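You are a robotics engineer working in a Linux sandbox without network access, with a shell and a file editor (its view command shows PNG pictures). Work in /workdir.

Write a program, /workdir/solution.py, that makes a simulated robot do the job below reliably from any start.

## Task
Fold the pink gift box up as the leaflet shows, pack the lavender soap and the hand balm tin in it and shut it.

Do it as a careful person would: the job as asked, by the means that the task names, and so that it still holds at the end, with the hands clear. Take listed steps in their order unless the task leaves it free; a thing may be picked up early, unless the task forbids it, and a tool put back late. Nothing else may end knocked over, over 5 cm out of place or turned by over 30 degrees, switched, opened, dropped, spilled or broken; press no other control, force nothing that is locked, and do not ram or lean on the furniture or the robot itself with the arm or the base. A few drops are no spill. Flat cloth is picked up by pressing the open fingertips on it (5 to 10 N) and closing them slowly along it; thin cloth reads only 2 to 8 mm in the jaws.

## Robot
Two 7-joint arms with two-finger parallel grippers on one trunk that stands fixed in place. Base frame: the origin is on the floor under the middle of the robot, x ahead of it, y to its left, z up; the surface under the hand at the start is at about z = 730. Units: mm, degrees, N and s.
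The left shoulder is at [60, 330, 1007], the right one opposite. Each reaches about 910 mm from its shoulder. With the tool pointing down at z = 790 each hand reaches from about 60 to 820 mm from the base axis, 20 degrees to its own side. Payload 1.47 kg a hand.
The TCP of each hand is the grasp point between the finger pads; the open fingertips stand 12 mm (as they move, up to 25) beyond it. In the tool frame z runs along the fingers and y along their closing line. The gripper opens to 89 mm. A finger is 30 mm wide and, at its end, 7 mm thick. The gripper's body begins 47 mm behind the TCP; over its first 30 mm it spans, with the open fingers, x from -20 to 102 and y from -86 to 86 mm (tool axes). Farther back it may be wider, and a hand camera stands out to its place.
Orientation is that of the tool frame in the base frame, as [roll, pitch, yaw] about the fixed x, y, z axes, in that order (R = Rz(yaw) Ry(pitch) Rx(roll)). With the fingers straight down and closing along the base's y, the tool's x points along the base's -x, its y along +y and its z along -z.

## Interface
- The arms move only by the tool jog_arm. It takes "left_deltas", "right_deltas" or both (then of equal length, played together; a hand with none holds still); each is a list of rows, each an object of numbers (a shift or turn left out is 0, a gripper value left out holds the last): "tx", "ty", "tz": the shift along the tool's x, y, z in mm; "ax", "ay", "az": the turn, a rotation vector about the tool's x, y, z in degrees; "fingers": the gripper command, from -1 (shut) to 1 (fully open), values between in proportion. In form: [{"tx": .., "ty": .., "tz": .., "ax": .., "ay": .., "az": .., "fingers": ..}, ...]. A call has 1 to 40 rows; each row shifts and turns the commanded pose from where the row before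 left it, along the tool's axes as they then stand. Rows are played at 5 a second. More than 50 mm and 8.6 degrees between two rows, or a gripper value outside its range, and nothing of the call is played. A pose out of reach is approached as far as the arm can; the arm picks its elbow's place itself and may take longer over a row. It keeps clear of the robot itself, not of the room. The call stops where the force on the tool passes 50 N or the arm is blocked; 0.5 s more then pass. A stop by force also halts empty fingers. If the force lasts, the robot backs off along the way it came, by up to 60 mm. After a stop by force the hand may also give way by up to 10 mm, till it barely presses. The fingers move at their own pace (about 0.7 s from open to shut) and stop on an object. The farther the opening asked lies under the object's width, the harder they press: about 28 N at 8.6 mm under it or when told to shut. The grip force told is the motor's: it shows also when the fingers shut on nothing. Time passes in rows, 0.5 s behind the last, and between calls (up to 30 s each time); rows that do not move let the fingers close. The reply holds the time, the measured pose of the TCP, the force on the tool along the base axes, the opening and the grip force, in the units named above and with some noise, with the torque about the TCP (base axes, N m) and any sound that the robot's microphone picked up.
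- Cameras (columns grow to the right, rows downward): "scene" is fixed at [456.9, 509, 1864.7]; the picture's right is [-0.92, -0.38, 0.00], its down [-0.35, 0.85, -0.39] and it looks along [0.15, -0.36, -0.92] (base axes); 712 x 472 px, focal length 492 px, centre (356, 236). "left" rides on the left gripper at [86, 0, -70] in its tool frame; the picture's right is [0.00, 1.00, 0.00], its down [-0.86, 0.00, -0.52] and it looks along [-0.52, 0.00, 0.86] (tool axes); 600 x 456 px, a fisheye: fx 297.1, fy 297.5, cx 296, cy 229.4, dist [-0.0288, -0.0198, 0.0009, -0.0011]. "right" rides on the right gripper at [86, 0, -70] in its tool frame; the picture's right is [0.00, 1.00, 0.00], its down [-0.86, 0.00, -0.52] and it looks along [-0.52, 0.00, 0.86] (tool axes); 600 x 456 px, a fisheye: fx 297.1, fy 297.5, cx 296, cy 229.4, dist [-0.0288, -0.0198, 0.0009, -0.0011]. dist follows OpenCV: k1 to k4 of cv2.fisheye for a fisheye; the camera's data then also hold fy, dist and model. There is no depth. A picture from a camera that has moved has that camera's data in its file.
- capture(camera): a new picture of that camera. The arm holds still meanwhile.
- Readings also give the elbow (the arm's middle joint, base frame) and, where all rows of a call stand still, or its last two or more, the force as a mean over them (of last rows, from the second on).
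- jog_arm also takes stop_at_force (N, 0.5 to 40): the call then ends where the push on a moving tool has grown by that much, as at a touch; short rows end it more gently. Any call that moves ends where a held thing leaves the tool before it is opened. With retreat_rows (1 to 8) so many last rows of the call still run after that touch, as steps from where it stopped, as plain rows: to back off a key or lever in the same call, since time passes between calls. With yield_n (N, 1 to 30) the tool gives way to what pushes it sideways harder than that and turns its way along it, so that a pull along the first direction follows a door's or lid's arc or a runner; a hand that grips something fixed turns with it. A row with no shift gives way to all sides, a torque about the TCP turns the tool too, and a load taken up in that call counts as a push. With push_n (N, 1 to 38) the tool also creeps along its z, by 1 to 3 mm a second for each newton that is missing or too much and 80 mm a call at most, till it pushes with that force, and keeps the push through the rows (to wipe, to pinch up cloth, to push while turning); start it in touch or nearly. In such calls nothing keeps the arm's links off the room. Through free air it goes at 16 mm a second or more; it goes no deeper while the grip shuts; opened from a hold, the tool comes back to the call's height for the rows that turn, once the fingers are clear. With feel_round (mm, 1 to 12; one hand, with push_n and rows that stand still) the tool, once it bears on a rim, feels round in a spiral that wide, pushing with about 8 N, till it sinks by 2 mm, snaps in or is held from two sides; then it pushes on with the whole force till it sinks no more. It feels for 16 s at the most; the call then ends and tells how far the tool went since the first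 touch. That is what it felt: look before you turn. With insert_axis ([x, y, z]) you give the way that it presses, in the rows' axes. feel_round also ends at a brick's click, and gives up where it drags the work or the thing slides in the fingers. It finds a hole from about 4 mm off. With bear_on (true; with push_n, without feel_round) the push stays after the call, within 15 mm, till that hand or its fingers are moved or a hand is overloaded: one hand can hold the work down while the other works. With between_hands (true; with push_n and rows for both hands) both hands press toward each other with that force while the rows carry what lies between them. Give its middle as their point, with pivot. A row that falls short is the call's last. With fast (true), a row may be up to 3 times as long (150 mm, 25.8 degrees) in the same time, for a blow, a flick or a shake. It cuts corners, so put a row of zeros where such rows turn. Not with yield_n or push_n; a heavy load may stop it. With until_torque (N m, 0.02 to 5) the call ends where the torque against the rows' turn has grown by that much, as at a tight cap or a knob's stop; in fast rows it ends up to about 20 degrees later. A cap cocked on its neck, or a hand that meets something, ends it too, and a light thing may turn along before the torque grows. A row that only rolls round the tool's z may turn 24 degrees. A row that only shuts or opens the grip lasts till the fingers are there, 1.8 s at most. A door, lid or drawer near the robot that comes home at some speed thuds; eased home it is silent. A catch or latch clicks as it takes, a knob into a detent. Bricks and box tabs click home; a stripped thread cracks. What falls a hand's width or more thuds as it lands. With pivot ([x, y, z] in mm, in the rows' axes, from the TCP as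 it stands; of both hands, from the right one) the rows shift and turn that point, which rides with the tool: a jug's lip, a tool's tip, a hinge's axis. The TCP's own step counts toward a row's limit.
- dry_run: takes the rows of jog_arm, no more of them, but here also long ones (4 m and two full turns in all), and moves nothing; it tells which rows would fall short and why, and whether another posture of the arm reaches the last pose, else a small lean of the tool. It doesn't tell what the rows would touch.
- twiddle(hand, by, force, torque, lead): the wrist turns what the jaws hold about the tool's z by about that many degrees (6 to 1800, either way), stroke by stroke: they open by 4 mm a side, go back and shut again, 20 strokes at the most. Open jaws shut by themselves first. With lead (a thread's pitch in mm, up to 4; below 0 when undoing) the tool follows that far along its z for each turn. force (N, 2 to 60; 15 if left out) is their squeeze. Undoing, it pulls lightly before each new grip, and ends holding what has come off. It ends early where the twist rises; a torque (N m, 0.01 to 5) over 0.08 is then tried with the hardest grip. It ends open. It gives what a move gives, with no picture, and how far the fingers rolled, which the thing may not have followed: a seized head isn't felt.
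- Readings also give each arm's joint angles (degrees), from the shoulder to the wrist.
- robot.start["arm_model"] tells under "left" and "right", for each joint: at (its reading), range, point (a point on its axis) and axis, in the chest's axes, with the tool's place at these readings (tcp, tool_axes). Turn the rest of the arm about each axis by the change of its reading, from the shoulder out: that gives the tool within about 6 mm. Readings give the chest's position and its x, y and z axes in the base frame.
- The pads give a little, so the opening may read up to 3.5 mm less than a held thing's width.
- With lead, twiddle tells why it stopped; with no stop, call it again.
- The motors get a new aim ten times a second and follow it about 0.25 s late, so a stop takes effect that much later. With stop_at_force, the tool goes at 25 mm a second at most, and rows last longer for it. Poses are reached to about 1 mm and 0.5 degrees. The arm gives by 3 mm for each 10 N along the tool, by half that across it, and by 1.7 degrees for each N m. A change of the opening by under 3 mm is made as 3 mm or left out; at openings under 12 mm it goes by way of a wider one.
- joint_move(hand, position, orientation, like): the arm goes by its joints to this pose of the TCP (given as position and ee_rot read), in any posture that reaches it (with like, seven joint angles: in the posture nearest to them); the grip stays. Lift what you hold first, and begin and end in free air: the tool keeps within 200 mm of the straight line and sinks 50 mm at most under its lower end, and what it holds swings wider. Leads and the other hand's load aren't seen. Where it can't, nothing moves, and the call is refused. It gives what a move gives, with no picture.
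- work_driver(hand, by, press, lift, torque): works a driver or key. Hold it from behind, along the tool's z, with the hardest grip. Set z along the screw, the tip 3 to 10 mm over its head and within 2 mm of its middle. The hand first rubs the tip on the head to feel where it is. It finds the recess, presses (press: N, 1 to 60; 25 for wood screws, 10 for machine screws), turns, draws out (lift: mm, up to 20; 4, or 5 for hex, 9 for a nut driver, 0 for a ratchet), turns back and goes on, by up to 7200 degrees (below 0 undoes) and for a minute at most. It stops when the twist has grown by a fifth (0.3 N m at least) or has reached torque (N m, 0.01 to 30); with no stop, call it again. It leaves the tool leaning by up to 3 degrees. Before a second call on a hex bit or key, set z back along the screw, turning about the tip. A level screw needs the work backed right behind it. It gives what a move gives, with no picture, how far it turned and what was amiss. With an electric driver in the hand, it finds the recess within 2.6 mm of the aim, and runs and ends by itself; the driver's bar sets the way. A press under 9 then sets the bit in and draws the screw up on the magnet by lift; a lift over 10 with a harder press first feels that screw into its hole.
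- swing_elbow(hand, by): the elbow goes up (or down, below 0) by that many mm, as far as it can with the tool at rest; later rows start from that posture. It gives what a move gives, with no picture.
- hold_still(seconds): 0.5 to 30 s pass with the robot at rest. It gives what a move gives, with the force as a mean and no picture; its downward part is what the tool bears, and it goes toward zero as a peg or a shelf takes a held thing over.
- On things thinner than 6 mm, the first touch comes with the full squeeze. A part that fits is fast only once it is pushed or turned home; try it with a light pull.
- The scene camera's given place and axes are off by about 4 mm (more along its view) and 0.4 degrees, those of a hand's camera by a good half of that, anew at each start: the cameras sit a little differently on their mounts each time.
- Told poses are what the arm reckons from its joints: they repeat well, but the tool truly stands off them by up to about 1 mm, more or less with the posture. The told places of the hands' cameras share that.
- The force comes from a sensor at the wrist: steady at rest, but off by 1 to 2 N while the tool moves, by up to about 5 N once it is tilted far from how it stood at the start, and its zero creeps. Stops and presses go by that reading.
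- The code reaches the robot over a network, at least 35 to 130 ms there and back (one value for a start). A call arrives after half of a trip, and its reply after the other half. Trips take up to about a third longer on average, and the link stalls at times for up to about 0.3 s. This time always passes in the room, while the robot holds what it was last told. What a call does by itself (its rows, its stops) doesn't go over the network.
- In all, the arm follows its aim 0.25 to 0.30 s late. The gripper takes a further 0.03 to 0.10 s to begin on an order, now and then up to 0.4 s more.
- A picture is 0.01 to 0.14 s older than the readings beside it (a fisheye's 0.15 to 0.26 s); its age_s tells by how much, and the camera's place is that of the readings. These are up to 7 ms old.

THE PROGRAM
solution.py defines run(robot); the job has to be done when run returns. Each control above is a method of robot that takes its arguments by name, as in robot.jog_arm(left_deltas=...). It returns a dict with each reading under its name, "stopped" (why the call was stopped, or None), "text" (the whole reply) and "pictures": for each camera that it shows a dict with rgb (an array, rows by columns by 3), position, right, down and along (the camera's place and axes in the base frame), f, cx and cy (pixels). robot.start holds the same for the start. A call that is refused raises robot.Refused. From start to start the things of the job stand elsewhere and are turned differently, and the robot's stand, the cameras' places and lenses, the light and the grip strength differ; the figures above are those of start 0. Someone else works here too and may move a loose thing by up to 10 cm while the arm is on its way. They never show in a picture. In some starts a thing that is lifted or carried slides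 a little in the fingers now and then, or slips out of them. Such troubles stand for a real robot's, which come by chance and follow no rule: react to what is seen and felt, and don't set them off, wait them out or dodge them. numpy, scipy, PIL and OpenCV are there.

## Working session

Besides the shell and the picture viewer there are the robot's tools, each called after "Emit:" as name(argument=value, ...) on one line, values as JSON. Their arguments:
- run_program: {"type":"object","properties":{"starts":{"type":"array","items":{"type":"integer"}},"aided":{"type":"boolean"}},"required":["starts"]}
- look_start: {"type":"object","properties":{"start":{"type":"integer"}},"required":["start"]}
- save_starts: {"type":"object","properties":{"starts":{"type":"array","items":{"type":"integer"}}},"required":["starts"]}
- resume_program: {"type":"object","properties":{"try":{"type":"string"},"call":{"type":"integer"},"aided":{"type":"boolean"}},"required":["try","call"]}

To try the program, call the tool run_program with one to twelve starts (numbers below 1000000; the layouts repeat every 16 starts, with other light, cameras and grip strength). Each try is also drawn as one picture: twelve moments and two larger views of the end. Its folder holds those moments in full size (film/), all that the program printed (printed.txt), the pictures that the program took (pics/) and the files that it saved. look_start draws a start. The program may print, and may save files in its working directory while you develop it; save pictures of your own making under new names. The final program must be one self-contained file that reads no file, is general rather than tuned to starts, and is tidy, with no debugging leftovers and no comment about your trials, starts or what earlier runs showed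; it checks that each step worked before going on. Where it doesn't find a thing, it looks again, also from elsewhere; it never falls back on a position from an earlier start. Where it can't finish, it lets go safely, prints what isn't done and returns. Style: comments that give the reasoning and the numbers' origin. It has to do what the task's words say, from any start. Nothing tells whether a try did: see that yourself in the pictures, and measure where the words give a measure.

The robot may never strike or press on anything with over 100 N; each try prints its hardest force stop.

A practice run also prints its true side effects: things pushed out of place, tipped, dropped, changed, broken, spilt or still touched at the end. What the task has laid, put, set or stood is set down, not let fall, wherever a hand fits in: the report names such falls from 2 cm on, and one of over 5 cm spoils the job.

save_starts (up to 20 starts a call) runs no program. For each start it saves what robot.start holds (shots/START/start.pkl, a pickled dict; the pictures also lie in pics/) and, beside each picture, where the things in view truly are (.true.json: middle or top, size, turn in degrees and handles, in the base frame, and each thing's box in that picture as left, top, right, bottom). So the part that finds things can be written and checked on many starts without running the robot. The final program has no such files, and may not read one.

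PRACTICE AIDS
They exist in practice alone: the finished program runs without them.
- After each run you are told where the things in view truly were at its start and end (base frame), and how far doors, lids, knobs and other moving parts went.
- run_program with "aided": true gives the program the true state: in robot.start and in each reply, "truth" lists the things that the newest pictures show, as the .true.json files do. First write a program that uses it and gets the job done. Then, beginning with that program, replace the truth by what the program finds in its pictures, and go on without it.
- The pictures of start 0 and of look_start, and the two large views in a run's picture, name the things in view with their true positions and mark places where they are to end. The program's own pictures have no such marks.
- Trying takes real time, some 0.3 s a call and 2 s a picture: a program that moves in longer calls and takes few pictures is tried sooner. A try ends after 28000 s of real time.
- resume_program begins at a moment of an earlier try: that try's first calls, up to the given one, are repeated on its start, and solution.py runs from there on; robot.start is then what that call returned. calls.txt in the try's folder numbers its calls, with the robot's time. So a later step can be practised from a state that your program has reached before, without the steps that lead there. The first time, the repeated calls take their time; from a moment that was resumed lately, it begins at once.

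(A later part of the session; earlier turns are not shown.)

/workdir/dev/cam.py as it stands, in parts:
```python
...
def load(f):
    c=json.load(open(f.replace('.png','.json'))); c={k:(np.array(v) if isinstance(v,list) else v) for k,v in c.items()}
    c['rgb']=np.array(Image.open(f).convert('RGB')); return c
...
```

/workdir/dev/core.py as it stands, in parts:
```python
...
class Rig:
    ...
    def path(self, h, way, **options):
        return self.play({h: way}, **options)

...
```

```bash
cd /workdir; ls dev runs; cat dev/b.sh
```

```text
dev:
a.png
all0.png
all1.png
b.sh
cam.py
core.py
lib0.py
lib1.py
m1.py
mont.py
steps.py
t.py
truth.py

runs:
002_start5
003_start5
004_start5
005_start5
006_start5
007_start5
008_start5
009_start5
010_start5
011_start5
012_start5
013_start5
014_start5
015_start5
016_start5
017_start5
018_start5
019_start5
020_start5
021_start5
022_start5
023_start5
024_start5
025_start5
026_start5
027_start5
028_start5
029_start5
030_start5
031_start5
032_start5
033_start5
034_start5
035_start5
036_start5
#!/bin/bash
cd /workdir; cat dev/core.py dev/truth.py dev/steps.py - > solution.py; python3 -m py_compile solution.py
```

```bash
cd /workdir; cat dev/core.py dev/truth.py
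```

```text
import re

import numpy as np
from scipy.spatial.transform import Rotation

HANDS = ("left", "right")
OTHER = {"left": "right", "right": "left"}
SIDE = {"left": 1.0, "right": -1.0}
UP = np.array([0.0, 0.0, 1.0])
TABLE = 730.0
TIP = 24.8
TIP_OPEN = 12.5
DOWN = np.diag([1.0, -1.0, -1.0])


class Trouble(Exception):
    pass


def vec(*a):
    return np.array(a, float)


def turn(axis, degrees):
    return Rotation.from_rotvec(np.radians(degrees) * np.asarray(axis, float)).as_matrix()


def heading(degrees):
    return vec(np.cos(np.radians(degrees)), np.sin(np.radians(degrees)), 0)


def azimuth(d):
    return np.degrees(np.arctan2(d[1], d[0]))


def wrap(degrees):
    return (degrees + 180) % 360 - 180


def sin(d):
    return np.sin(np.radians(d))


def cos(d):
    return np.cos(np.radians(d))


def tool(camera, toward=None, lean=0.0):
    R = turn(UP, azimuth(camera)) @ DOWN
    return R if toward is None else turn(np.cross(UP, toward), lean) @ R


def jaws(width):
    return float(np.clip(width / 44.4 - 1, -1, 1))


class Frame:
    def __init__(self, x, y, yaw, z=TABLE):
        self.o, self.yaw = vec(x, y, z), yaw
        self.u, self.v = heading(yaw), heading(yaw + 90)

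    def at(self, u, v, z):
        return self.o + u * self.u + v * self.v + z * UP

    def of(self, p):
        d = np.asarray(p) - self.o
        return np.stack([d @ self.u, d @ self.v, d[..., 2]], -1)


class Chain:
    def __init__(self, model, chest):
        self.at = np.array(model["at"], float)
        self.limits = np.array(model["range"], float)
        self.points = np.array(model["point"]) + chest
        axes = np.array(model["axis"], float)
        self.axes = axes / np.linalg.norm(axes, axis=1)[:, None]
        self.tcp = np.array(model["tcp"]) + chest
        self.tool = Rotation.from_matrix(np.array(model["tool_axes"]).T).as_matrix()

    def forward(self, q):
        turns = Rotation.from_rotvec(self.axes * np.radians(q - self.at)[:, None]).as_matrix()
        R, t, points, axes = np.eye(3), np.zeros(3), [], []
        for Ri, c, w in zip(turns, self.points, self.axes):
            points.append(R @ c + t)
            axes.append(R @ w)
            t, R = t + R @ (c - Ri @ c), R @ Ri
        return R @ self.tcp + t, R @ self.tool, np.array(points), np.array(axes)

    def solve(self, p, R, like=(10, 10, 0, 100, 0, 60, 0)):
        like, best = np.array(like, float), None
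        for roll in (-100, 0, 100):
            q = np.r_[like[:6], roll]
            for i in range(60):
                pq, Rq, points, axes = self.forward(q)
                e = np.r_[(p - pq) / 300, Rotation.from_matrix(R @ Rq.T).as_rotvec()]
                J = np.vstack([np.cross(axes, pq - points).T / 300, axes.T])
                Ji = J.T @ np.linalg.inv(J @ J.T + 1e-4 * np.eye(6))
                dq = Ji @ e + (np.eye(7) - Ji @ J) @ np.radians(like - q) * (0.3 if i < 52 else 0)
                dq *= min(1, 0.3 / max(np.abs(dq).max(), 1e-9))
                q = np.clip(q + np.degrees(dq), self.limits[:, 0] + 2, self.limits[:, 1] - 2)
            cost = 3e4 * np.linalg.norm(e) + np.abs(q - like).sum()
            if best is None or cost < best[0]:
                best = cost, q
        return best[1]


class Rig:
    def __init__(self, robot):
        self.robot, self.reply = robot, robot.start
        self.p, self.R, self.holding = {}, {}, set()
        self.zero = {h: np.zeros(3) for h in HANDS}
        self.chain = {h: Chain(robot.start["arm_model"][h], np.array(robot.start["chest position"])) for h in HANDS}
        for h in HANDS:
            self.sync(h)

    def position(self, h):
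        return np.array(self.reply[h + "_position"], float)

    def axes(self, h):
        return Rotation.from_euler("xyz", self.reply[h + "_ee_rot"], degrees=True).as_matrix()

    def force(self, h):
        return np.array(self.reply[h + "_wrist_force"], float) - self.zero[h]

    def tare(self, h):
        self.zero[h] = self.zero[h] + self.force(h)

    def opening(self, h):
        return self.reply[h + "_opening"]

    def tip(self, h, off=(0, 0, TIP)):
        return self.position(h) + self.axes(h) @ off

    def sync(self, h):
        self.p[h], self.R[h] = self.position(h), self.axes(h)

    def play(self, ways, step=40.0, swing=8.0, **options):
        """ways: for each hand a list of (position, axes[, fingers])."""
        rows = {h: [] for h in set(ways) | self.holding}
        now, leg = {h: (self.p[h], self.R[h]) for h in rows}, []
        for k in range(len(next(iter(ways.values())))):
            goal = {h: ways[h][k] if h in ways else now[h] for h in rows}
            twist = {h: Rotation.from_matrix(now[h][1].T @ goal[h][1]).as_rotvec(degrees=True) for h in rows}
            n = max(max(np.linalg.norm(goal[h][0] - now[h][0]) / step, np.linalg.norm(twist[h]) / swing) for h in rows)
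            n = max(1, int(np.ceil(n)))
            leg += [k] * n
            for h in rows:
                R, each = now[h][1], Rotation.from_rotvec(twist[h] / n, degrees=True).as_matrix()
                for i in range(n):
                    row = dict(zip(("tx", "ty", "tz", "ax", "ay", "az"), map(float, [*R.T @ (goal[h][0] - now[h][0]) / n, *twist[h] / n])))
                    if i == 0 and len(goal[h]) > 2:
                        row["fingers"] = goal[h][2]
                    rows[h].append(row)
                    R = R @ each
                now[h] = goal[h][:2]
        for i in range(0, len(next(iter(rows.values()))), 40):
            self.reply = self.robot.jog_arm(**{h + "_deltas": r[i:i + 40] for h, r in rows.items()}, **options)
            if self.reply["stopped"]:
                break
        for h in rows:
            if self.reply["stopped"] and h in ways:
                self.sync(h)
            else:
                self.p[h], self.R[h] = now[h]
                if np.linalg.norm(self.position(h) - self.p[h]) > 8 + np.linalg.norm(self.force(h)) / 1.3:
                    self.sync(h)
                    raise Trouble(f"the {h} hand fell short of its aim: {self.reply['text'][:300]}")
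        why = self.reply["stopped"]
        if why and "held thing left" in why:
            done = leg[min(i + int(re.search(r"\d+", why).group()) - 1, len(leg) - 1)]
            return self.play({h: way[done:] for h, way in ways.items()}, step, swing, **options)
        if why and "stop_at_force" not in options:
            raise Trouble(why)
        return not why

    def path(self, h, way, **options):
        return self.play({h: way}, **options)

    def go(self, h, p, R=None, fingers=None, **options):
        goal = (np.asarray(p, float), self.R[h] if R is None else R)
        return self.path(h, [goal if fingers is None else goal + (fingers,)], **options)

    def by(self, h, d, **options):
        return self.go(h, self.p[h] + d, **options)

    def grip(self, h, fingers):
        return self.go(h, self.p[h], fingers=fingers)

    def feel(self, h, d, force=2.0, step=2.0):
        return not self.by(h, d, step=step, stop_at_force=force)

    def swing_to(self, h, p, R):
        like = self.chain[h].solve(p, R)
        self.reply = self.robot.joint_move(hand=h, position=[float(c) for c in p], like=like.tolist(),
                                           orientation=Rotation.from_matrix(R).as_euler("xyz", degrees=True).tolist())
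        self.sync(h)


def tcp(point, R, off=(0, 0, TIP)):
    return point - R @ np.asarray(off, float), R
import pickle
np.set_printoptions(precision=1,suppress=True,linewidth=200)
def mkrig(robot):
    if 'arm_model' not in robot.start:
        s=pickle.load(open('/workdir/shots/5/start.pkl','rb')); robot.start['arm_model']=s['arm_model']; robot.start['chest position']=s['chest position']
    return Rig(Spy(robot))
class Spy:
    def __init__(s,r): s.r=r; s.start=r.start; s.Refused=r.Refused
    def __getattr__(s,n):
        def f(**k):
            o=getattr(s.r,n)(**k)
            if n!='capture':
                snd=[l[:120] for l in o['text'].split('\n') if not l.startswith(('left','right','time','chest','stop')) and l.strip()]
                if snd: print('   SND',o['time'],snd,[k for k in o if not k.startswith(('left','right','chest'))])
            return o
        return f
def T(r,cams=()):
    d={t['name']:t for t in r.reply.get('truth',[])}
    for c in cams:
        for t in r.robot.capture(camera=c).get('truth',[]): d[t['name']]=t
    return d
def sh(n): return ''.join(w[0] for w in n.split()[3:]) if len(n.split())>4 else n.split()[-1]
def ang(r,tag='',cams=(),only=None):
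    d=T(r,cams); b=d.get('pink gift box',{})
    print(tag,b.get('centre'),b.get('yaw'),b.get('tilt'),' '.join(f"{sh(n)}={t['now']:.0f}" for n,t in sorted(d.items()) if 'now' in t and (abs(t['now'])>.5) and (only is None or sh(n) in only)))
    return d
LAST={}
def angs(r):
    d=T(r); b=d.get('pink gift box',{}); now={sh(n):round(t['now']) for n,t in sorted(d.items()) if 'now' in t}
    if b: now['box']=(*[int(c) for c in b['centre']],int(b['yaw']),b['tilt'])
    o=' '.join(f'{k}={v}' for k,v in now.items() if LAST.get(k,0)!=v).replace(', ',','); LAST.update(now); return o
def say(r,h,tag='',q=False,a=True):
    snd=[l[:90] for l in r.reply['text'].split('\n') if not l.startswith(('left','right','time','chest','stop')) and l.strip()]
    print(f"{tag} F={r.force(h)}"+(f" oF={r.force(OTHER[h])}" if OTHER[h] in r.holding and np.linalg.norm(r.force(OTHER[h])[:2])>2 else ''),(f"o={r.opening(h)} q={np.round(r.reply[h+'_joint angles']).astype(int).tolist()}" if q else ''),(r.reply['stopped'] or '')[:60],angs(r) if a else '')
def tbox(r,cams=('scene',)):
    d=T(r,cams); b=d['pink gift box']; y=np.radians(b['yaw']+90)
    ref={'back wall':(51,0),'front wall':(-51,0),'left outer wall':(0,85.8),'right outer wall':(0,-85.8)}
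    A=[(0,0)];Q=[b['centre'][:2]]
    for n,p in ref.items():
        if 'pink gift box '+n in d: A.append(p);Q.append(d['pink gift box '+n]['pivot'][:2])
    A=np.array(A,float)@[1,1j];Q=np.array(Q)@[1,1j]
    k=np.sum((Q-Q.mean())*np.conj(A-A.mean()))+5000*np.exp(1j*y); k/=abs(k); c=Q.mean()-k*A.mean()
    return Frame(c.real,c.imag,np.degrees(np.angle(k)))
```

```bash
cd /workdir; cat dev/steps.py; cat dev/m1.py
```

```text
X, Y = vec(1, 0, 0), vec(0, 1, 0)


def home(h):
    return vec(450, 330 * SIDE[h], TABLE + 260), tool(X)


def aloft(h, p):
    shoulder = vec(60, 330 * SIDE[h], TABLE + 260)
    d = vec(*p[:2], TABLE + 260) - shoulder
    return shoulder + d * min(1, 570 / np.linalg.norm(d))


def rise(rig, h):
    p = rig.p[h]
    if p[2] < TABLE + 250:
        rig.path(h, [(vec(*p[:2], max(p[2], TABLE + 150)), rig.R[h]), (aloft(h, p), rig.R[h])])


def go_home(rig, h):
    rise(rig, h)
    rig.swing_to(h, *home(h))


def come_over(rig, h, p, R):
    rise(rig, h)
    rig.swing_to(h, aloft(h, p), R)


def land(rig, h):
    rig.tare(h)
    if not rig.feel(h, -25 * UP):
        raise Trouble("nothing under the fingers")


def press(rig, hands, newtons):
    rig.holding.update(hands)
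    for _ in range(10):
        miss = {h: rig.force(h) - newtons * UP for h in hands}
        if all(np.linalg.norm(m) < 1 + newtons / 15 for m in miss.values()):
            break
        rig.play({h: [(rig.p[h] + np.clip(miss[h] / (4, 4, 2.5), -3.5, 3.5), rig.R[h])] for h in hands})


def let_go(rig, h):
    rig.holding.discard(h)
    rig.by(h, 40 * UP)


SPOTS = [(u, v) for u in (-85, 0, 82, 180) for v in (-55, 0, 55)] + [(0, v) for v in (-180, -118, 118, 180)]


def drag(rig, box, goal):
    spin = wrap(goal.yaw - box.yaw)
    way = [Frame(*(box.o + t * (goal.o - box.o))[:2], box.yaw + t * spin) for t in np.linspace(0, 1, 13)]
    track = {s: np.array([f.at(*s, 0) for f in way]) for s in SPOTS}
    def fit(s, h):
        p = track[s]
        return min(p[:, 0].min() - EDGE - 30, 660 - np.linalg.norm(p[:, :2] - (60, 330 * SIDE[h]), axis=1).max())
    pair = max(((a, b) for a in SPOTS for b in SPOTS if fit(a, "left") > 0 and fit(b, "right") > 0),
               key=lambda ab: (track[ab[0]] - track[ab[1]])[:, 1].min())
    spot = dict(zip(HANDS, pair)); print(spot)
    R = tool(heading(-spin / 2))
    rig.play({h: [(track[spot[h]][0] + 150 * UP, R, -1.0), (track[spot[h]][0] + (TIP + 10) * UP, R)] for h in HANDS})
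    for h in HANDS:
        land(rig, h)
    press(rig, HANDS, 10); say(rig,h,'pressed')
    rig.play({h: [(vec(*p[:2], rig.p[h][2]), turn(UP, f.yaw - box.yaw) @ R) for p, f in zip(track[spot[h]], way)] for h in HANDS}, step=12, swing=4)
    say(rig, h, 'dragged', q=True)
    rig.play({h: [(rig.p[h] + 15 * UP, rig.R[h])] for h in HANDS}, step=5)
    rig.holding.clear()


def corner(point, R, facing):
    """Pose that puts the shut fingertips' edge on the side `facing` at `point`."""
    return tcp(point, R, (0, 6 * np.sign(R[:, 1] @ facing), TIP))


def wall_pose(box, end, v, camera, angle, radius, lean):
    out = end * box.u
    point = box.at(end * 51, v, 0.8) + radius * (cos(angle) * out + sin(angle) * UP) + 0.8 * (sin(angle) * out - cos(angle) * UP)
    return corner(point, tool(camera, out, lean), -out)


def fold_front(rig, box):
    A, B = "left", "right"
    RA = tool(box.u, box.v, 40)
    pose = lambda *a: wall_pose(box, -1, -35, -box.v, *a)
    start = pose(-9, 85, 45)
    come_over(rig, B, *start)
    rig.play({A: [tcp(box.at(35, 40, 100), RA), tcp(box.at(35, 40, 15), RA)], B: [(start[0] + 120 * UP, start[1]), (start[0] + 50 * UP, start[1])]})
    land(rig, A)
    press(rig, [A], 15); say(rig,A,'hold',q=True)
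    rig.tare(B)
    rig.path(B, [start, pose(-14, 55, 45)], step=15); say(rig,B,'under',q=True)
    for a in list(range(0,140,20))+[135,142,148,152,155,158]:
        a0=a-10 if a<=120 else a
        f=lambda a: pose(a, np.interp(a, (40, 100), (54, 45)), np.interp(a, (90, 150), (45, 28)))
        rig.path(B, [f(a0),f(a)], step=8); say(rig,B,f'a{a}')
        if a>=135 and rig.force(B)[2]>7: break
    rig.path(B, [f(b) for b in range(a,65,-8)]); rig.by(B,-20*box.u); say(rig,B,'off',q=True)
    let_go(rig,A)


def take_front(rig, h, box, v, camera, toward=None, lean=0.0, tilt=2.0):
    R = turn(box.v, -tilt) @ tool(camera, toward, lean)
    p, R = tcp(box.at(-51 - 0.6 * tilt, v, 34), R)
    come_over(rig, h, p - 110 * R[:, 2], R)
    rig.path(h, [(p - 110 * R[:, 2], R, jaws(52)), (p, R)])
    rig.grip(h, -1.0); say(rig,h,'gripped',q=True)
    if not 1 < rig.opening(h) < 4:
        raise Trouble("the front wall is not in the jaws")
    rig.holding.add(h)


def carry(rig, h, box, goal):
    spin, local, R = goal.yaw - box.yaw, box.of(rig.p[h]), rig.R[h]
    way = [Frame(*(box.o + t * (goal.o - box.o))[:2], box.yaw + t * spin) for t in np.linspace(0, 1, 13)]
    rig.path(h, [(f.at(*local) + 1.5 * UP, turn(UP, f.yaw - box.yaw) @ R) for f in way] + [(goal.at(*local), turn(UP, spin) @ R)], step=15, swing=5)


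def roll(rig, h, box, side, angle):
    """Tips the box about the base's edge opposite `side`."""
    pivot, T = box.at(0, -86 * side, 0), turn(box.u, side * angle)
    rig.go(h, pivot + T @ (rig.p[h] - pivot), T @ rig.R[h], step=8, swing=3)


def release(rig, h, box):
    tip, R = rig.p[h] + TIP * rig.R[h][:, 2], rig.R[h]
    rig.grip(h, jaws(14))
    rig.holding.discard(h)
    away = turn(box.v, -8) @ R
    rig.path(h, [tcp(tip - 2 * box.u, away), tcp(tip - 4 * box.u - 70 * R[:, 2], away), tcp(tip - 40 * box.u - 85 * R[:, 2], away)], step=20)


def fold_back(rig, box):
    A, B = "left", "right"
    RA = tool(-box.u, -box.v, 30)
    pose = lambda *a: wall_pose(box, 1, 30, -box.v, *a)
    start = pose(-3, 235, 35)
    come_over(rig, B, *start)
    rig.play({A: [tcp(box.at(0, -162, 150), RA) + (-1.0,), tcp(box.at(0, -162, 15), RA)], B: [(start[0] + 180 * UP, start[1], -1.0), (start[0] + 50 * UP, start[1])]})
    land(rig, A)
    press(rig, [A], 15); say(rig,A,'hold',q=True)
    rig.tare(B)
    f=lambda a: pose(a, np.interp(a, (0, 40, 55, 70, 82, 95), (210, 202, 190, 170, 120, 48)), np.interp(a, (0, 30, 70, 95, 150), (38, 55, 58, 48, 28)))
    a0=-5
    rig.path(B, [start, f(a0)], step=10); say(rig,B,'under',q=True)
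    for a in [30,50,60,65,70,75,80,90,135,148,152,155,158]:
        rig.path(B, [f(b) for b in np.linspace(a0,a,int((a-a0)/4)+2)[1:]], step=15); say(rig,B,f'a{a}'); a0=a
        if a>=135 and rig.force(B)[2]>8: break
    rig.path(B, [pose(b,48,np.interp(b,(70,95,150),(55,48,28))) for b in range(a,65,-8)]); rig.by(B,50*box.u); say(rig,B,'off',q=True)
    let_go(rig,A)


def tip_beyond(opening):
    return TIP - 12.3 * (opening / 88.8) ** 4


def flap_way(hinge, out, inward, R, keys):
    """keys: (along, depth, opening): the inner finger's pad `depth` inside the panel's plane, its tip `along` beyond the hinge."""
    flip = np.sign(R[:, 1] @ inward)
    return [tcp(hinge + along * out + depth * inward, R, (0, flip * opening / 2, tip_beyond(opening))) + (jaws(opening),)
            for along, depth, opening in keys]


def fold_ear(rig, h, box, side, end):
    out, inward = side * box.v, -end * box.u
    R = turn(box.v, -12 if end > 0 else 0) @ tool(-out, out, 62)
    way = lambda *keys: flap_way(box.at(end * 52, side * 83.4, 26), out, inward, R, keys)
    start, = way((36, -26, 0))
    rig.path(h, [(start[0] + 50 * out + 60 * UP,) + start[1:], start])
    rig.path(h, way((34, 0, 0), (28, 16, 22), (20, 27, 36), (0, 29, 36), (-14, 27, 34), (-17, 20, 24)), step=8); say(rig,h,'e2')
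    rig.path(h, way(*[(-17, 12.5, 15)] * 15)); say(rig,h,'e3')
    rig.path(h, way((-17, 19, 24), (-14, 27, 34), (20, 29, 36), (70, 29, 36)), step=8); say(rig,h,'off')


def fold_wing(rig, h, box, side):
    out, inward = side * box.v, -box.u
    R = tool(-out, out, 62)
    way = lambda *keys: flap_way(box.at(52, side * 77.5, 112), out, inward, R, keys)
    start, = way((38, -30, 0))
    rig.path(h, [(start[0] + 70 * out + 30 * UP,) + start[1:], start])
    rig.path(h, way((38, 0, 0), (32, 24, 32), (20, 38, 48), (0, 36, 46), (-14, 28, 38), (-19, 19, 24)), step=8); say(rig,h,'w2')
    rig.path(h, way(*[(-21, 10, 12.5)] * 18)); say(rig,h,'w3')
    rig.path(h, way((-19, 20, 26), (-14, 30, 40), (20, 34, 46), (80, 34, 46)), step=8); say(rig,h,'off')


def press_tab(rig, h, box, side):
    out = side * box.v
    R = tool(-out, out, 15)
    rig.path(h, [tcp(box.at(-8, side * 130, 200), R) + (-1.0,), tcp(box.at(-8, side * 76, 100), R), tcp(box.at(-8, side * 76, 76), R)])
    land(rig, h)
    press(rig, [h], 14); say(rig,h,'pressed')
    let_go(rig, h)
    rig.by(h, 80 * out)


def pick(rig, h, centre, along, width):
    R = tool(along, along, 10)
    p, R = tcp(vec(*centre[:2], TABLE + 9.5), R, (0, 0, tip_beyond(width)))
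    come_over(rig, h, p, R)
    rig.path(h, [(p + 80 * UP, R, jaws(width + 26)), (p + 2 * UP, R)])
    rig.go(h, p, fingers=jaws(width + 8))
    rig.grip(h, jaws(width - 5)); say(rig,h,'picked',q=True)


def pack(rig, h, box, v, width):
    R = tool(-box.u, -box.u, 10)
    p, R = tcp(box.at(1, v, 1.6 + 9.5), R, (0, 0, tip_beyond(width)))
    rig.tare(h)
    rig.by(h, 130 * UP); say(rig,h,'lifted')
    rig.path(h, [(p + 120 * UP - 25 * box.u + 150 * SIDE[h] * Y, R), (p + 110 * UP - 15 * box.u, R), (p + 50 * UP, R), (p + 10 * UP, R)], step=25)
    rig.feel(h, -13 * UP); say(rig,h,f'down {rig.p[h]-p}',q=True)
    rig.by(h, 0.8 * UP - 2 * np.sign(v) * box.v, fingers=jaws(width + 7)); rig.grip(h, jaws(width + 7)); say(rig,h,'let go')
    rig.path(h, [(rig.p[h] + 50 * UP, R), (p + 110 * UP - 15 * box.u, R), (p + 120 * UP - 25 * box.u + 200 * SIDE[h] * Y, R)], step=25)


def crease_tuck(rig, h, box, side):
    out = side * box.v
    R = tool(-out, out, 65)
    crease = box.at(51, 0, 162.5)
    p, R = tcp(crease + 48 * out + 27 * UP, R)
    rig.path(h, [(p + 90 * out + 10 * UP, R, jaws(60)), (p, R)]); rig.grip(h, -1.0); say(rig,h,'tuck held',q=True)
    def pose(a):
        T = turn(box.v, -a)
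        return crease + T @ (p - crease), T @ R
    for a in (40,80,115):
        rig.path(h, [pose(b) for b in np.linspace(a-35, a, 6)], step=10); a>100 and say(rig,h,f't{a}',q=True)
    rig.path(h, [pose(115)] * 12 + [pose(a) for a in range(110, 60, -8)])
    rig.grip(h, jaws(24)); rig.by(h, 90 * out); say(rig,h,'off')


def pinch_tuck(rig, h, box):
    R = tool(-SIDE[h] * Y, SIDE[h] * Y, 20)
    way = lambda *keys: flap_way(box.at(52, 0, 162.5), UP, -box.u, R, keys)
    start, = way((45, 34, 52))
    rig.path(h, [(start[0] + 40 * UP,) + start[1:], start])
    for k in [(15,34,52),(-5,32,46),(-18,28,36),(-24,18,22),(-24,10,13),(-24,3,0)]:
        rig.path(h, way(k), step=6)
    rig.grip(h, -1.0); say(rig,h,'pinched',q=True); rig.holding.add(h)


def shut_lid(rig, h, box, side):
    holder, out = OTHER[h], -side * box.v
    Rh = tool(-out, out, 45)
    p, _ = tcp(box.at(-54, -side * 76, 62), Rh, (-15, 0, TIP))
    rig.path(holder, [(p + 40 * UP + 30 * out - 30 * box.u, Rh, -1.0), (p + 12 * UP, Rh)])
    land(rig, holder); press(rig, [holder], 6); say(rig,holder,'hold',q=True)
    R = rig.R[h]; rig.holding.discard(h)
    def pose(angle, gap):
        crease = box.at(51, 0, 62.8) + 99.7 * (cos(angle) * UP - sin(angle) * box.u)
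        bite = min((gap - 2) * cos(62 - angle) / sin(62), (gap - 5) / sin(max(angle, 1)))
        return flap_way(crease, UP, -box.u, R, [(6 - bite * cos(angle), gap - bite * sin(angle) - 1, gap)])[0]
    for a,g in [(0,14),(0,28),(15,32),(30,34),(42,34),(50,34),(56,34),(62,34),(70,34),(80,34),(86,34),(90,34),(92,34)]:
        rig.path(h, [pose(a,g)], step=5); say(rig,h,f's{a}')
        if abs(rig.force(h)[2])>15: break
        if a == 70: rig.holding.discard(holder); rig.by(holder, 10 * UP); rig.by(holder, 60 * out + 20 * UP)
    rig.by(h, 40*UP, step=5); say(rig,h,'up')


def raise_side(rig, h, box, side):
    out, holder = side * box.v, OTHER[h]

    def pose(angle, radius, lean):
        point = box.at(-6, side * 85.8, 0.8) + radius * (cos(angle) * out + sin(angle) * UP) + 0.8 * (sin(angle) * out - cos(angle) * UP)
        return corner(point, tool(-box.u, out, lean), -out) + (-1.0,)

    start = pose(6, 150, 46)
    rig.path(h, [(start[0] + 60 * UP,) + start[1:], start])
    roll(rig, holder, box, side, 9)
    rig.path(h, [pose(7, 112, 46), pose(12, 112, 50)], step=10)
    roll(rig, holder, box, side, -9); say(rig,holder,'unrolled')
    rig.path(h, [pose(a, 108, np.interp(a, (12, 35), (50, 62))) for a in range(15, 71, 5)], step=12); say(rig,h,'raised',q=True)


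def roll_side(rig, h, box, side):
    out = side * box.v
    top = box.at(-6, side * 85.8, 63)

    def pose(angle, lever, opening, lean):
        """The inner finger's pad edge at `lever` from the wall's top, `angle` from upright."""
        R = tool(-box.u, out, lean)
        point = top + lever * (cos(angle) * UP - sin(angle) * out)
        return tcp(point, R, (0, -np.sign(R[:, 1] @ out) * opening / 2, tip_beyond(opening))) + (jaws(opening),)

    keys = np.array([(-48,54,0,62),(-25,46,50,62),(10,46,56,62),(45,48,56,55),(70,48,56,43),(90,47,55,30),(110,46,49,20),(135,45,35,10),(155,44,21,4),(166,44,12.5,0)],float)
    for i,(a, b) in enumerate(zip(keys, keys[1:])):
        rig.path(h, [pose(*(a + t * (b - a))) for t in (.25,.5,.75,1)], step=10); i>6 and say(rig,h,f'{b[0]:.0f} o={rig.opening(h)}')
    p,R,_=pose(173,44,7,0); rig.go(h,p,R); rig.grip(h,-1.0); say(rig,h,'pinch',q=True)
    rig.grip(h,jaws(24)); say(rig,h,'open'); rig.by(h,70*UP)
EDGE=395
def run(robot):
    r=mkrig(robot); h='right'
    box=tbox(r); angs(r)
    R=tool(-box.v,box.v,0)
    at=lambda a: tcp(box.at(51,0,64)+90*(cos(a)*UP-sin(a)*box.u),R)
    come_over(r,h,*at(50))
    r.path(h,[at(45)+(-1.0,)]+[at(a) for a in range(50,89,4)],step=8); say(r,h,'down')
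    land(r,h); say(r,h,'landed')
    for n in (5,10,16):
        press(r,[h],n); r.path(h,[(r.p[h],r.R[h])]*5); say(r,h,f'press{n} {box.of(r.tip(h))}')
    r.holding.clear(); r.by(h,60*UP,step=5); say(r,h,'up')
    go_home(r,h); ang(r,'end',['scene'])
```

```bash
cd /workdir; python3 - <<'E'
import json
d=json.load(open('shots/5/pics/000_scene.true.json')) if __import__('os').path.exists('shots/5/pics/000_scene.true.json') else None
import glob
print(glob.glob('shots/5/**',recursive=True))
for t in d['things']: print(t)
E
cat runs/036_start5/printed.txt | tail -30; cat runs/035_start5/printed.txt | tail -40
```

```text
['shots/5/', 'shots/5/start.pkl', 'shots/5/pics', 'shots/5/pics/000_scene.png', 'shots/5/pics/000_left.json', 'shots/5/pics/000_left.png', 'shots/5/pics/000_scene.json', 'shots/5/pics/000_scene.true.json', 'shots/5/pics/000_right.true.json', 'shots/5/pics/000_right.png', 'shots/5/pics/000_left.true.json', 'shots/5/pics/000_right.json']
{'name': 'pink gift box', 'centre': [568.0, 11.0, 731.0], 'size': [171.0, 102.0, 2.0], 'yaw': -86.0, 'tilt': 0, 'foot_top_z': [730.0, 732.0], 'box': [316, 278, 406, 346]}
{'name': 'lavender soap', 'centre': [601.0, 408.0, 739.0], 'size': [72.0, 46.0, 19.0], 'yaw': 7.0, 'tilt': 0, 'foot_top_z': [730.0, 749.0], 'box': [325, 194, 362, 212]}
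{'name': 'pink gift box inside', 'top': [572.0, 11.0, 732.0], 'size': [132.0, 76.0], 'yaw': -86.0}
{'name': 'hand balm tin', 'centre': [562.0, -248.0, 739.0], 'size': [45.0, 45.0, 18.0], 'yaw': -109.0, 'tilt': 0, 'foot_top_z': [730.0, 748.0], 'box': [369, 407, 408, 446]}
{'name': 'pink gift box right front ear', 'centre': [496.0, -100.0, 731.0], 'handles': [[501.0, -117.0, 731.0]], 'moves': 'turns', 'axis': [-1.0, -0.07, 0.0], 'pivot': [492.0, -78.0, 731.0], 'now': -0.0, 'shut_open': [90.0, 0.0], 'box': [294, 345, 341, 371]}
{'name': 'pink gift box right inner wall', 'centre': [581.0, -172.0, 731.0], 'handles': [[583.0, -195.0, 731.0]], 'moves': 'turns', 'axis': [-1.0, -0.07, 0.0], 'pivot': [579.0, -141.0, 731.0], 'now': -0.0, 'shut_open': [90.0, 0.0], 'box': [348, 366, 432, 408]}
{'name': 'pink gift box right wall top', 'centre': [579.0, -139.0, 731.0], 'moves': 'turns', 'axis': [-1.0, -0.07, 0.0], 'pivot': [579.0, -137.0, 731.0], 'now': -0.0, 'shut_open': [90.0, 0.0], 'box': [348, 364, 419, 376]}
{'name': 'pink gift box right outer wall', 'centre': [577.0, -106.0, 731.0], 'moves': 'turns', 'axis': [-1.0, -0.07, 0.0], 'pivot': [574.0, -75.0, 731.0], 'now': -0.0, 'shut_open': [90.0, 0.0], 'box': [336, 337, 420, 375]}
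{'name': 'pink gift box front wall', 'centre': [487.0, 5.0, 731.0], 'moves': 'turns', 'axis': [-0.07, 1.0, 0.0], 'pivot': [518.0, 7.0, 731.0], 'now': 0.0, 'shut_open': [90.0, 0.0], 'box': [279, 285, 336, 351]}
{'name': 'pink gift box right back ear', 'centre': [656.0, -89.0, 731.0], 'handles': [[653.0, -106.0, 731.0]], 'moves': 'turns', 'axis': [-1.0, -0.07, 0.0], 'pivot': [657.0, -67.0, 731.0], 'now': 0.0, 'shut_open': [90.0, 0.0], 'box': [407, 331, 449, 356]}
{'name': 'pink gift box left front ear', 'centre': [481.0, 111.0, 731.0], 'handles': [[484.0, 128.0, 731.0]], 'moves': 'turns', 'axis': [1.0, 0.07, 0.0], 'pivot': [480.0, 88.0, 731.0], 'now': -0.0, 'shut_open': [90.0, 0.0], 'box': [280, 271, 315, 289]}
{'name': 'pink gift box back wall', 'centre': [650.0, 16.0, 731.0], 'moves': 'turns', 'axis': [0.07, -1.0, 0.0], 'pivot': [619.0, 14.0, 731.0], 'now': -0.0, 'shut_open': [90.0, 0.0], 'box': [376, 275, 446, 337]}
{'name': 'pink gift box right lid wing', 'centre': [739.0, -78.0, 731.0], 'handles': [[750.0, -100.0, 731.0]], 'moves': 'turns', 'axis': [-1.0, -0.07, 0.0], 'pivot': [735.0, -55.0, 731.0], 'now': 0.0, 'shut_open': [90.0, 0.0], 'box': [446, 321, 508, 347]}
{'name': 'pink gift box left outer wall', 'centre': [560.0, 128.0, 731.0], 'moves': 'turns', 'axis': [1.0, 0.07, 0.0], 'pivot': [563.0, 96.0, 731.0], 'now': -0.0, 'shut_open': [90.0, 0.0], 'box': [310, 260, 376, 284]}
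down F=[ 0.3 -0.2  0.4]   bw=91 fw=90 lid=84 tf=103
landed F=[0.2 0.3 0.2]  stopped in row 8 (right hand): the force on the tool changed fw=89 lfe=90 lid=92 tf=102
press5 [-38.4  -1.3  58.8] F=[0.5 0.5 3.7]   lfe=89
press10 [-38.5  -1.3  58.6] F=[0.2 0.  8.7]   
press16 [-38.5  -1.4  58.5] F=[-1.  -0.8 15.6]   
up F=[ 0.1  0.1 -0.7]   lid=67 tf=105 box=(514,-5,731,93,0)
end [514.0, -5.0, 731.0] 93.0 0 lbe=90 lfe=89 liw=91 llw=90 low=90 lwt=88 lid=67 rfe=89 riw=92 rlw=90 rwt=88 tf=105
released F=[0.3 0.3 0.5]   bw=90 lbe=90 box=(519,-1,731,90,0)
hold F=[0.3 0.4 4.8] o=0.0 q=[1, 29, 14, 113, 59, 44, -123]  fw=89 box=(518,-1,731,90,0)
s0 F=[0.1 0.2 0.8]   fw=90 tf=113
s0 F=[ 0.3  0.1 -0.1]   lid=2 tf=118
s15 F=[-0.7 -0.8  0.9]   bw=91 low=90 lid=13 rfe=90 tf=117
s30 F=[-0.3  0.1  1.8]   lid=29 tf=118
s42 F=[-0.1  0.4  1.6]   lid=40 tf=119
s50 F=[ 0.1 -0.9  1.9]   lid=48
s56 F=[-0.5 -0.6  1. ]   lid=54 tf=118
s62 F=[-0.4 -0.2  1.2]   lid=60 tf=116 box=(520,-2,731,91,0)
s70 F=[-1.3 -0.7  3.3]   lid=66 rfe=89 tf=117 box=(521,-3,731,92,0)
s80 F=[0.2 0.8 2.3]   lfe=89 lid=78 tf=107 box=(520,-3,731,94,0)
s86 F=[ 0.1 -0.4  0.7]   lid=86 tf=103 box=(519,-3,731,94,0)
s90 F=[0.4 0.1 0.9]   fw=89 lid=90
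s92 F=[1.8 0.2 2. ]   fw=90 lid=92 tf=102 box=(518,-3,731,93,0)
up F=[ 0.   0.1 -0.2]   lid=61 tf=106 box=(516,-4,731,93,0)
end [516.0, -4.0, 731.0] 93.0 0 lbe=90 lfe=89 liw=91 llw=90 low=90 lwt=88 lid=61 rfe=89 riw=92 rlw=90 rwt=88 tf=106
```

```bash
cd /workdir; grep -n "407\.\|40[0-9]\.[0-9]" runs/033_start5/calls.txt | cut -c1-150 | head; ls runs/036_start5 runs/036_start5/film; tail -3 runs/033_start5/calls.txt | cut -c1-200
```

```text
222:222 400.3 s jog_arm
223:223 402.1 s jog_arm
224:224 403.4 s jog_arm
225:225 404.2 s jog_arm
226:226 407.6 s jog_arm
227:227 407.7 s capture
228:228 409.1 s jog_arm
runs/036_start5:
calls.txt
film
film.png
pics
printed.txt
solution.py

runs/036_start5/film:
00_491s.png
01_517s.png
02_517s.png
03_530s.png
04_530s.png
05_530s.png
06_530s.png
07_558s.png
08_558s.png
09_562s.png
10_562s.png
11_562s.png
268 494.7 s jog_arm
269 496.1 s jog_arm
270 497.0 s jog_arm
```

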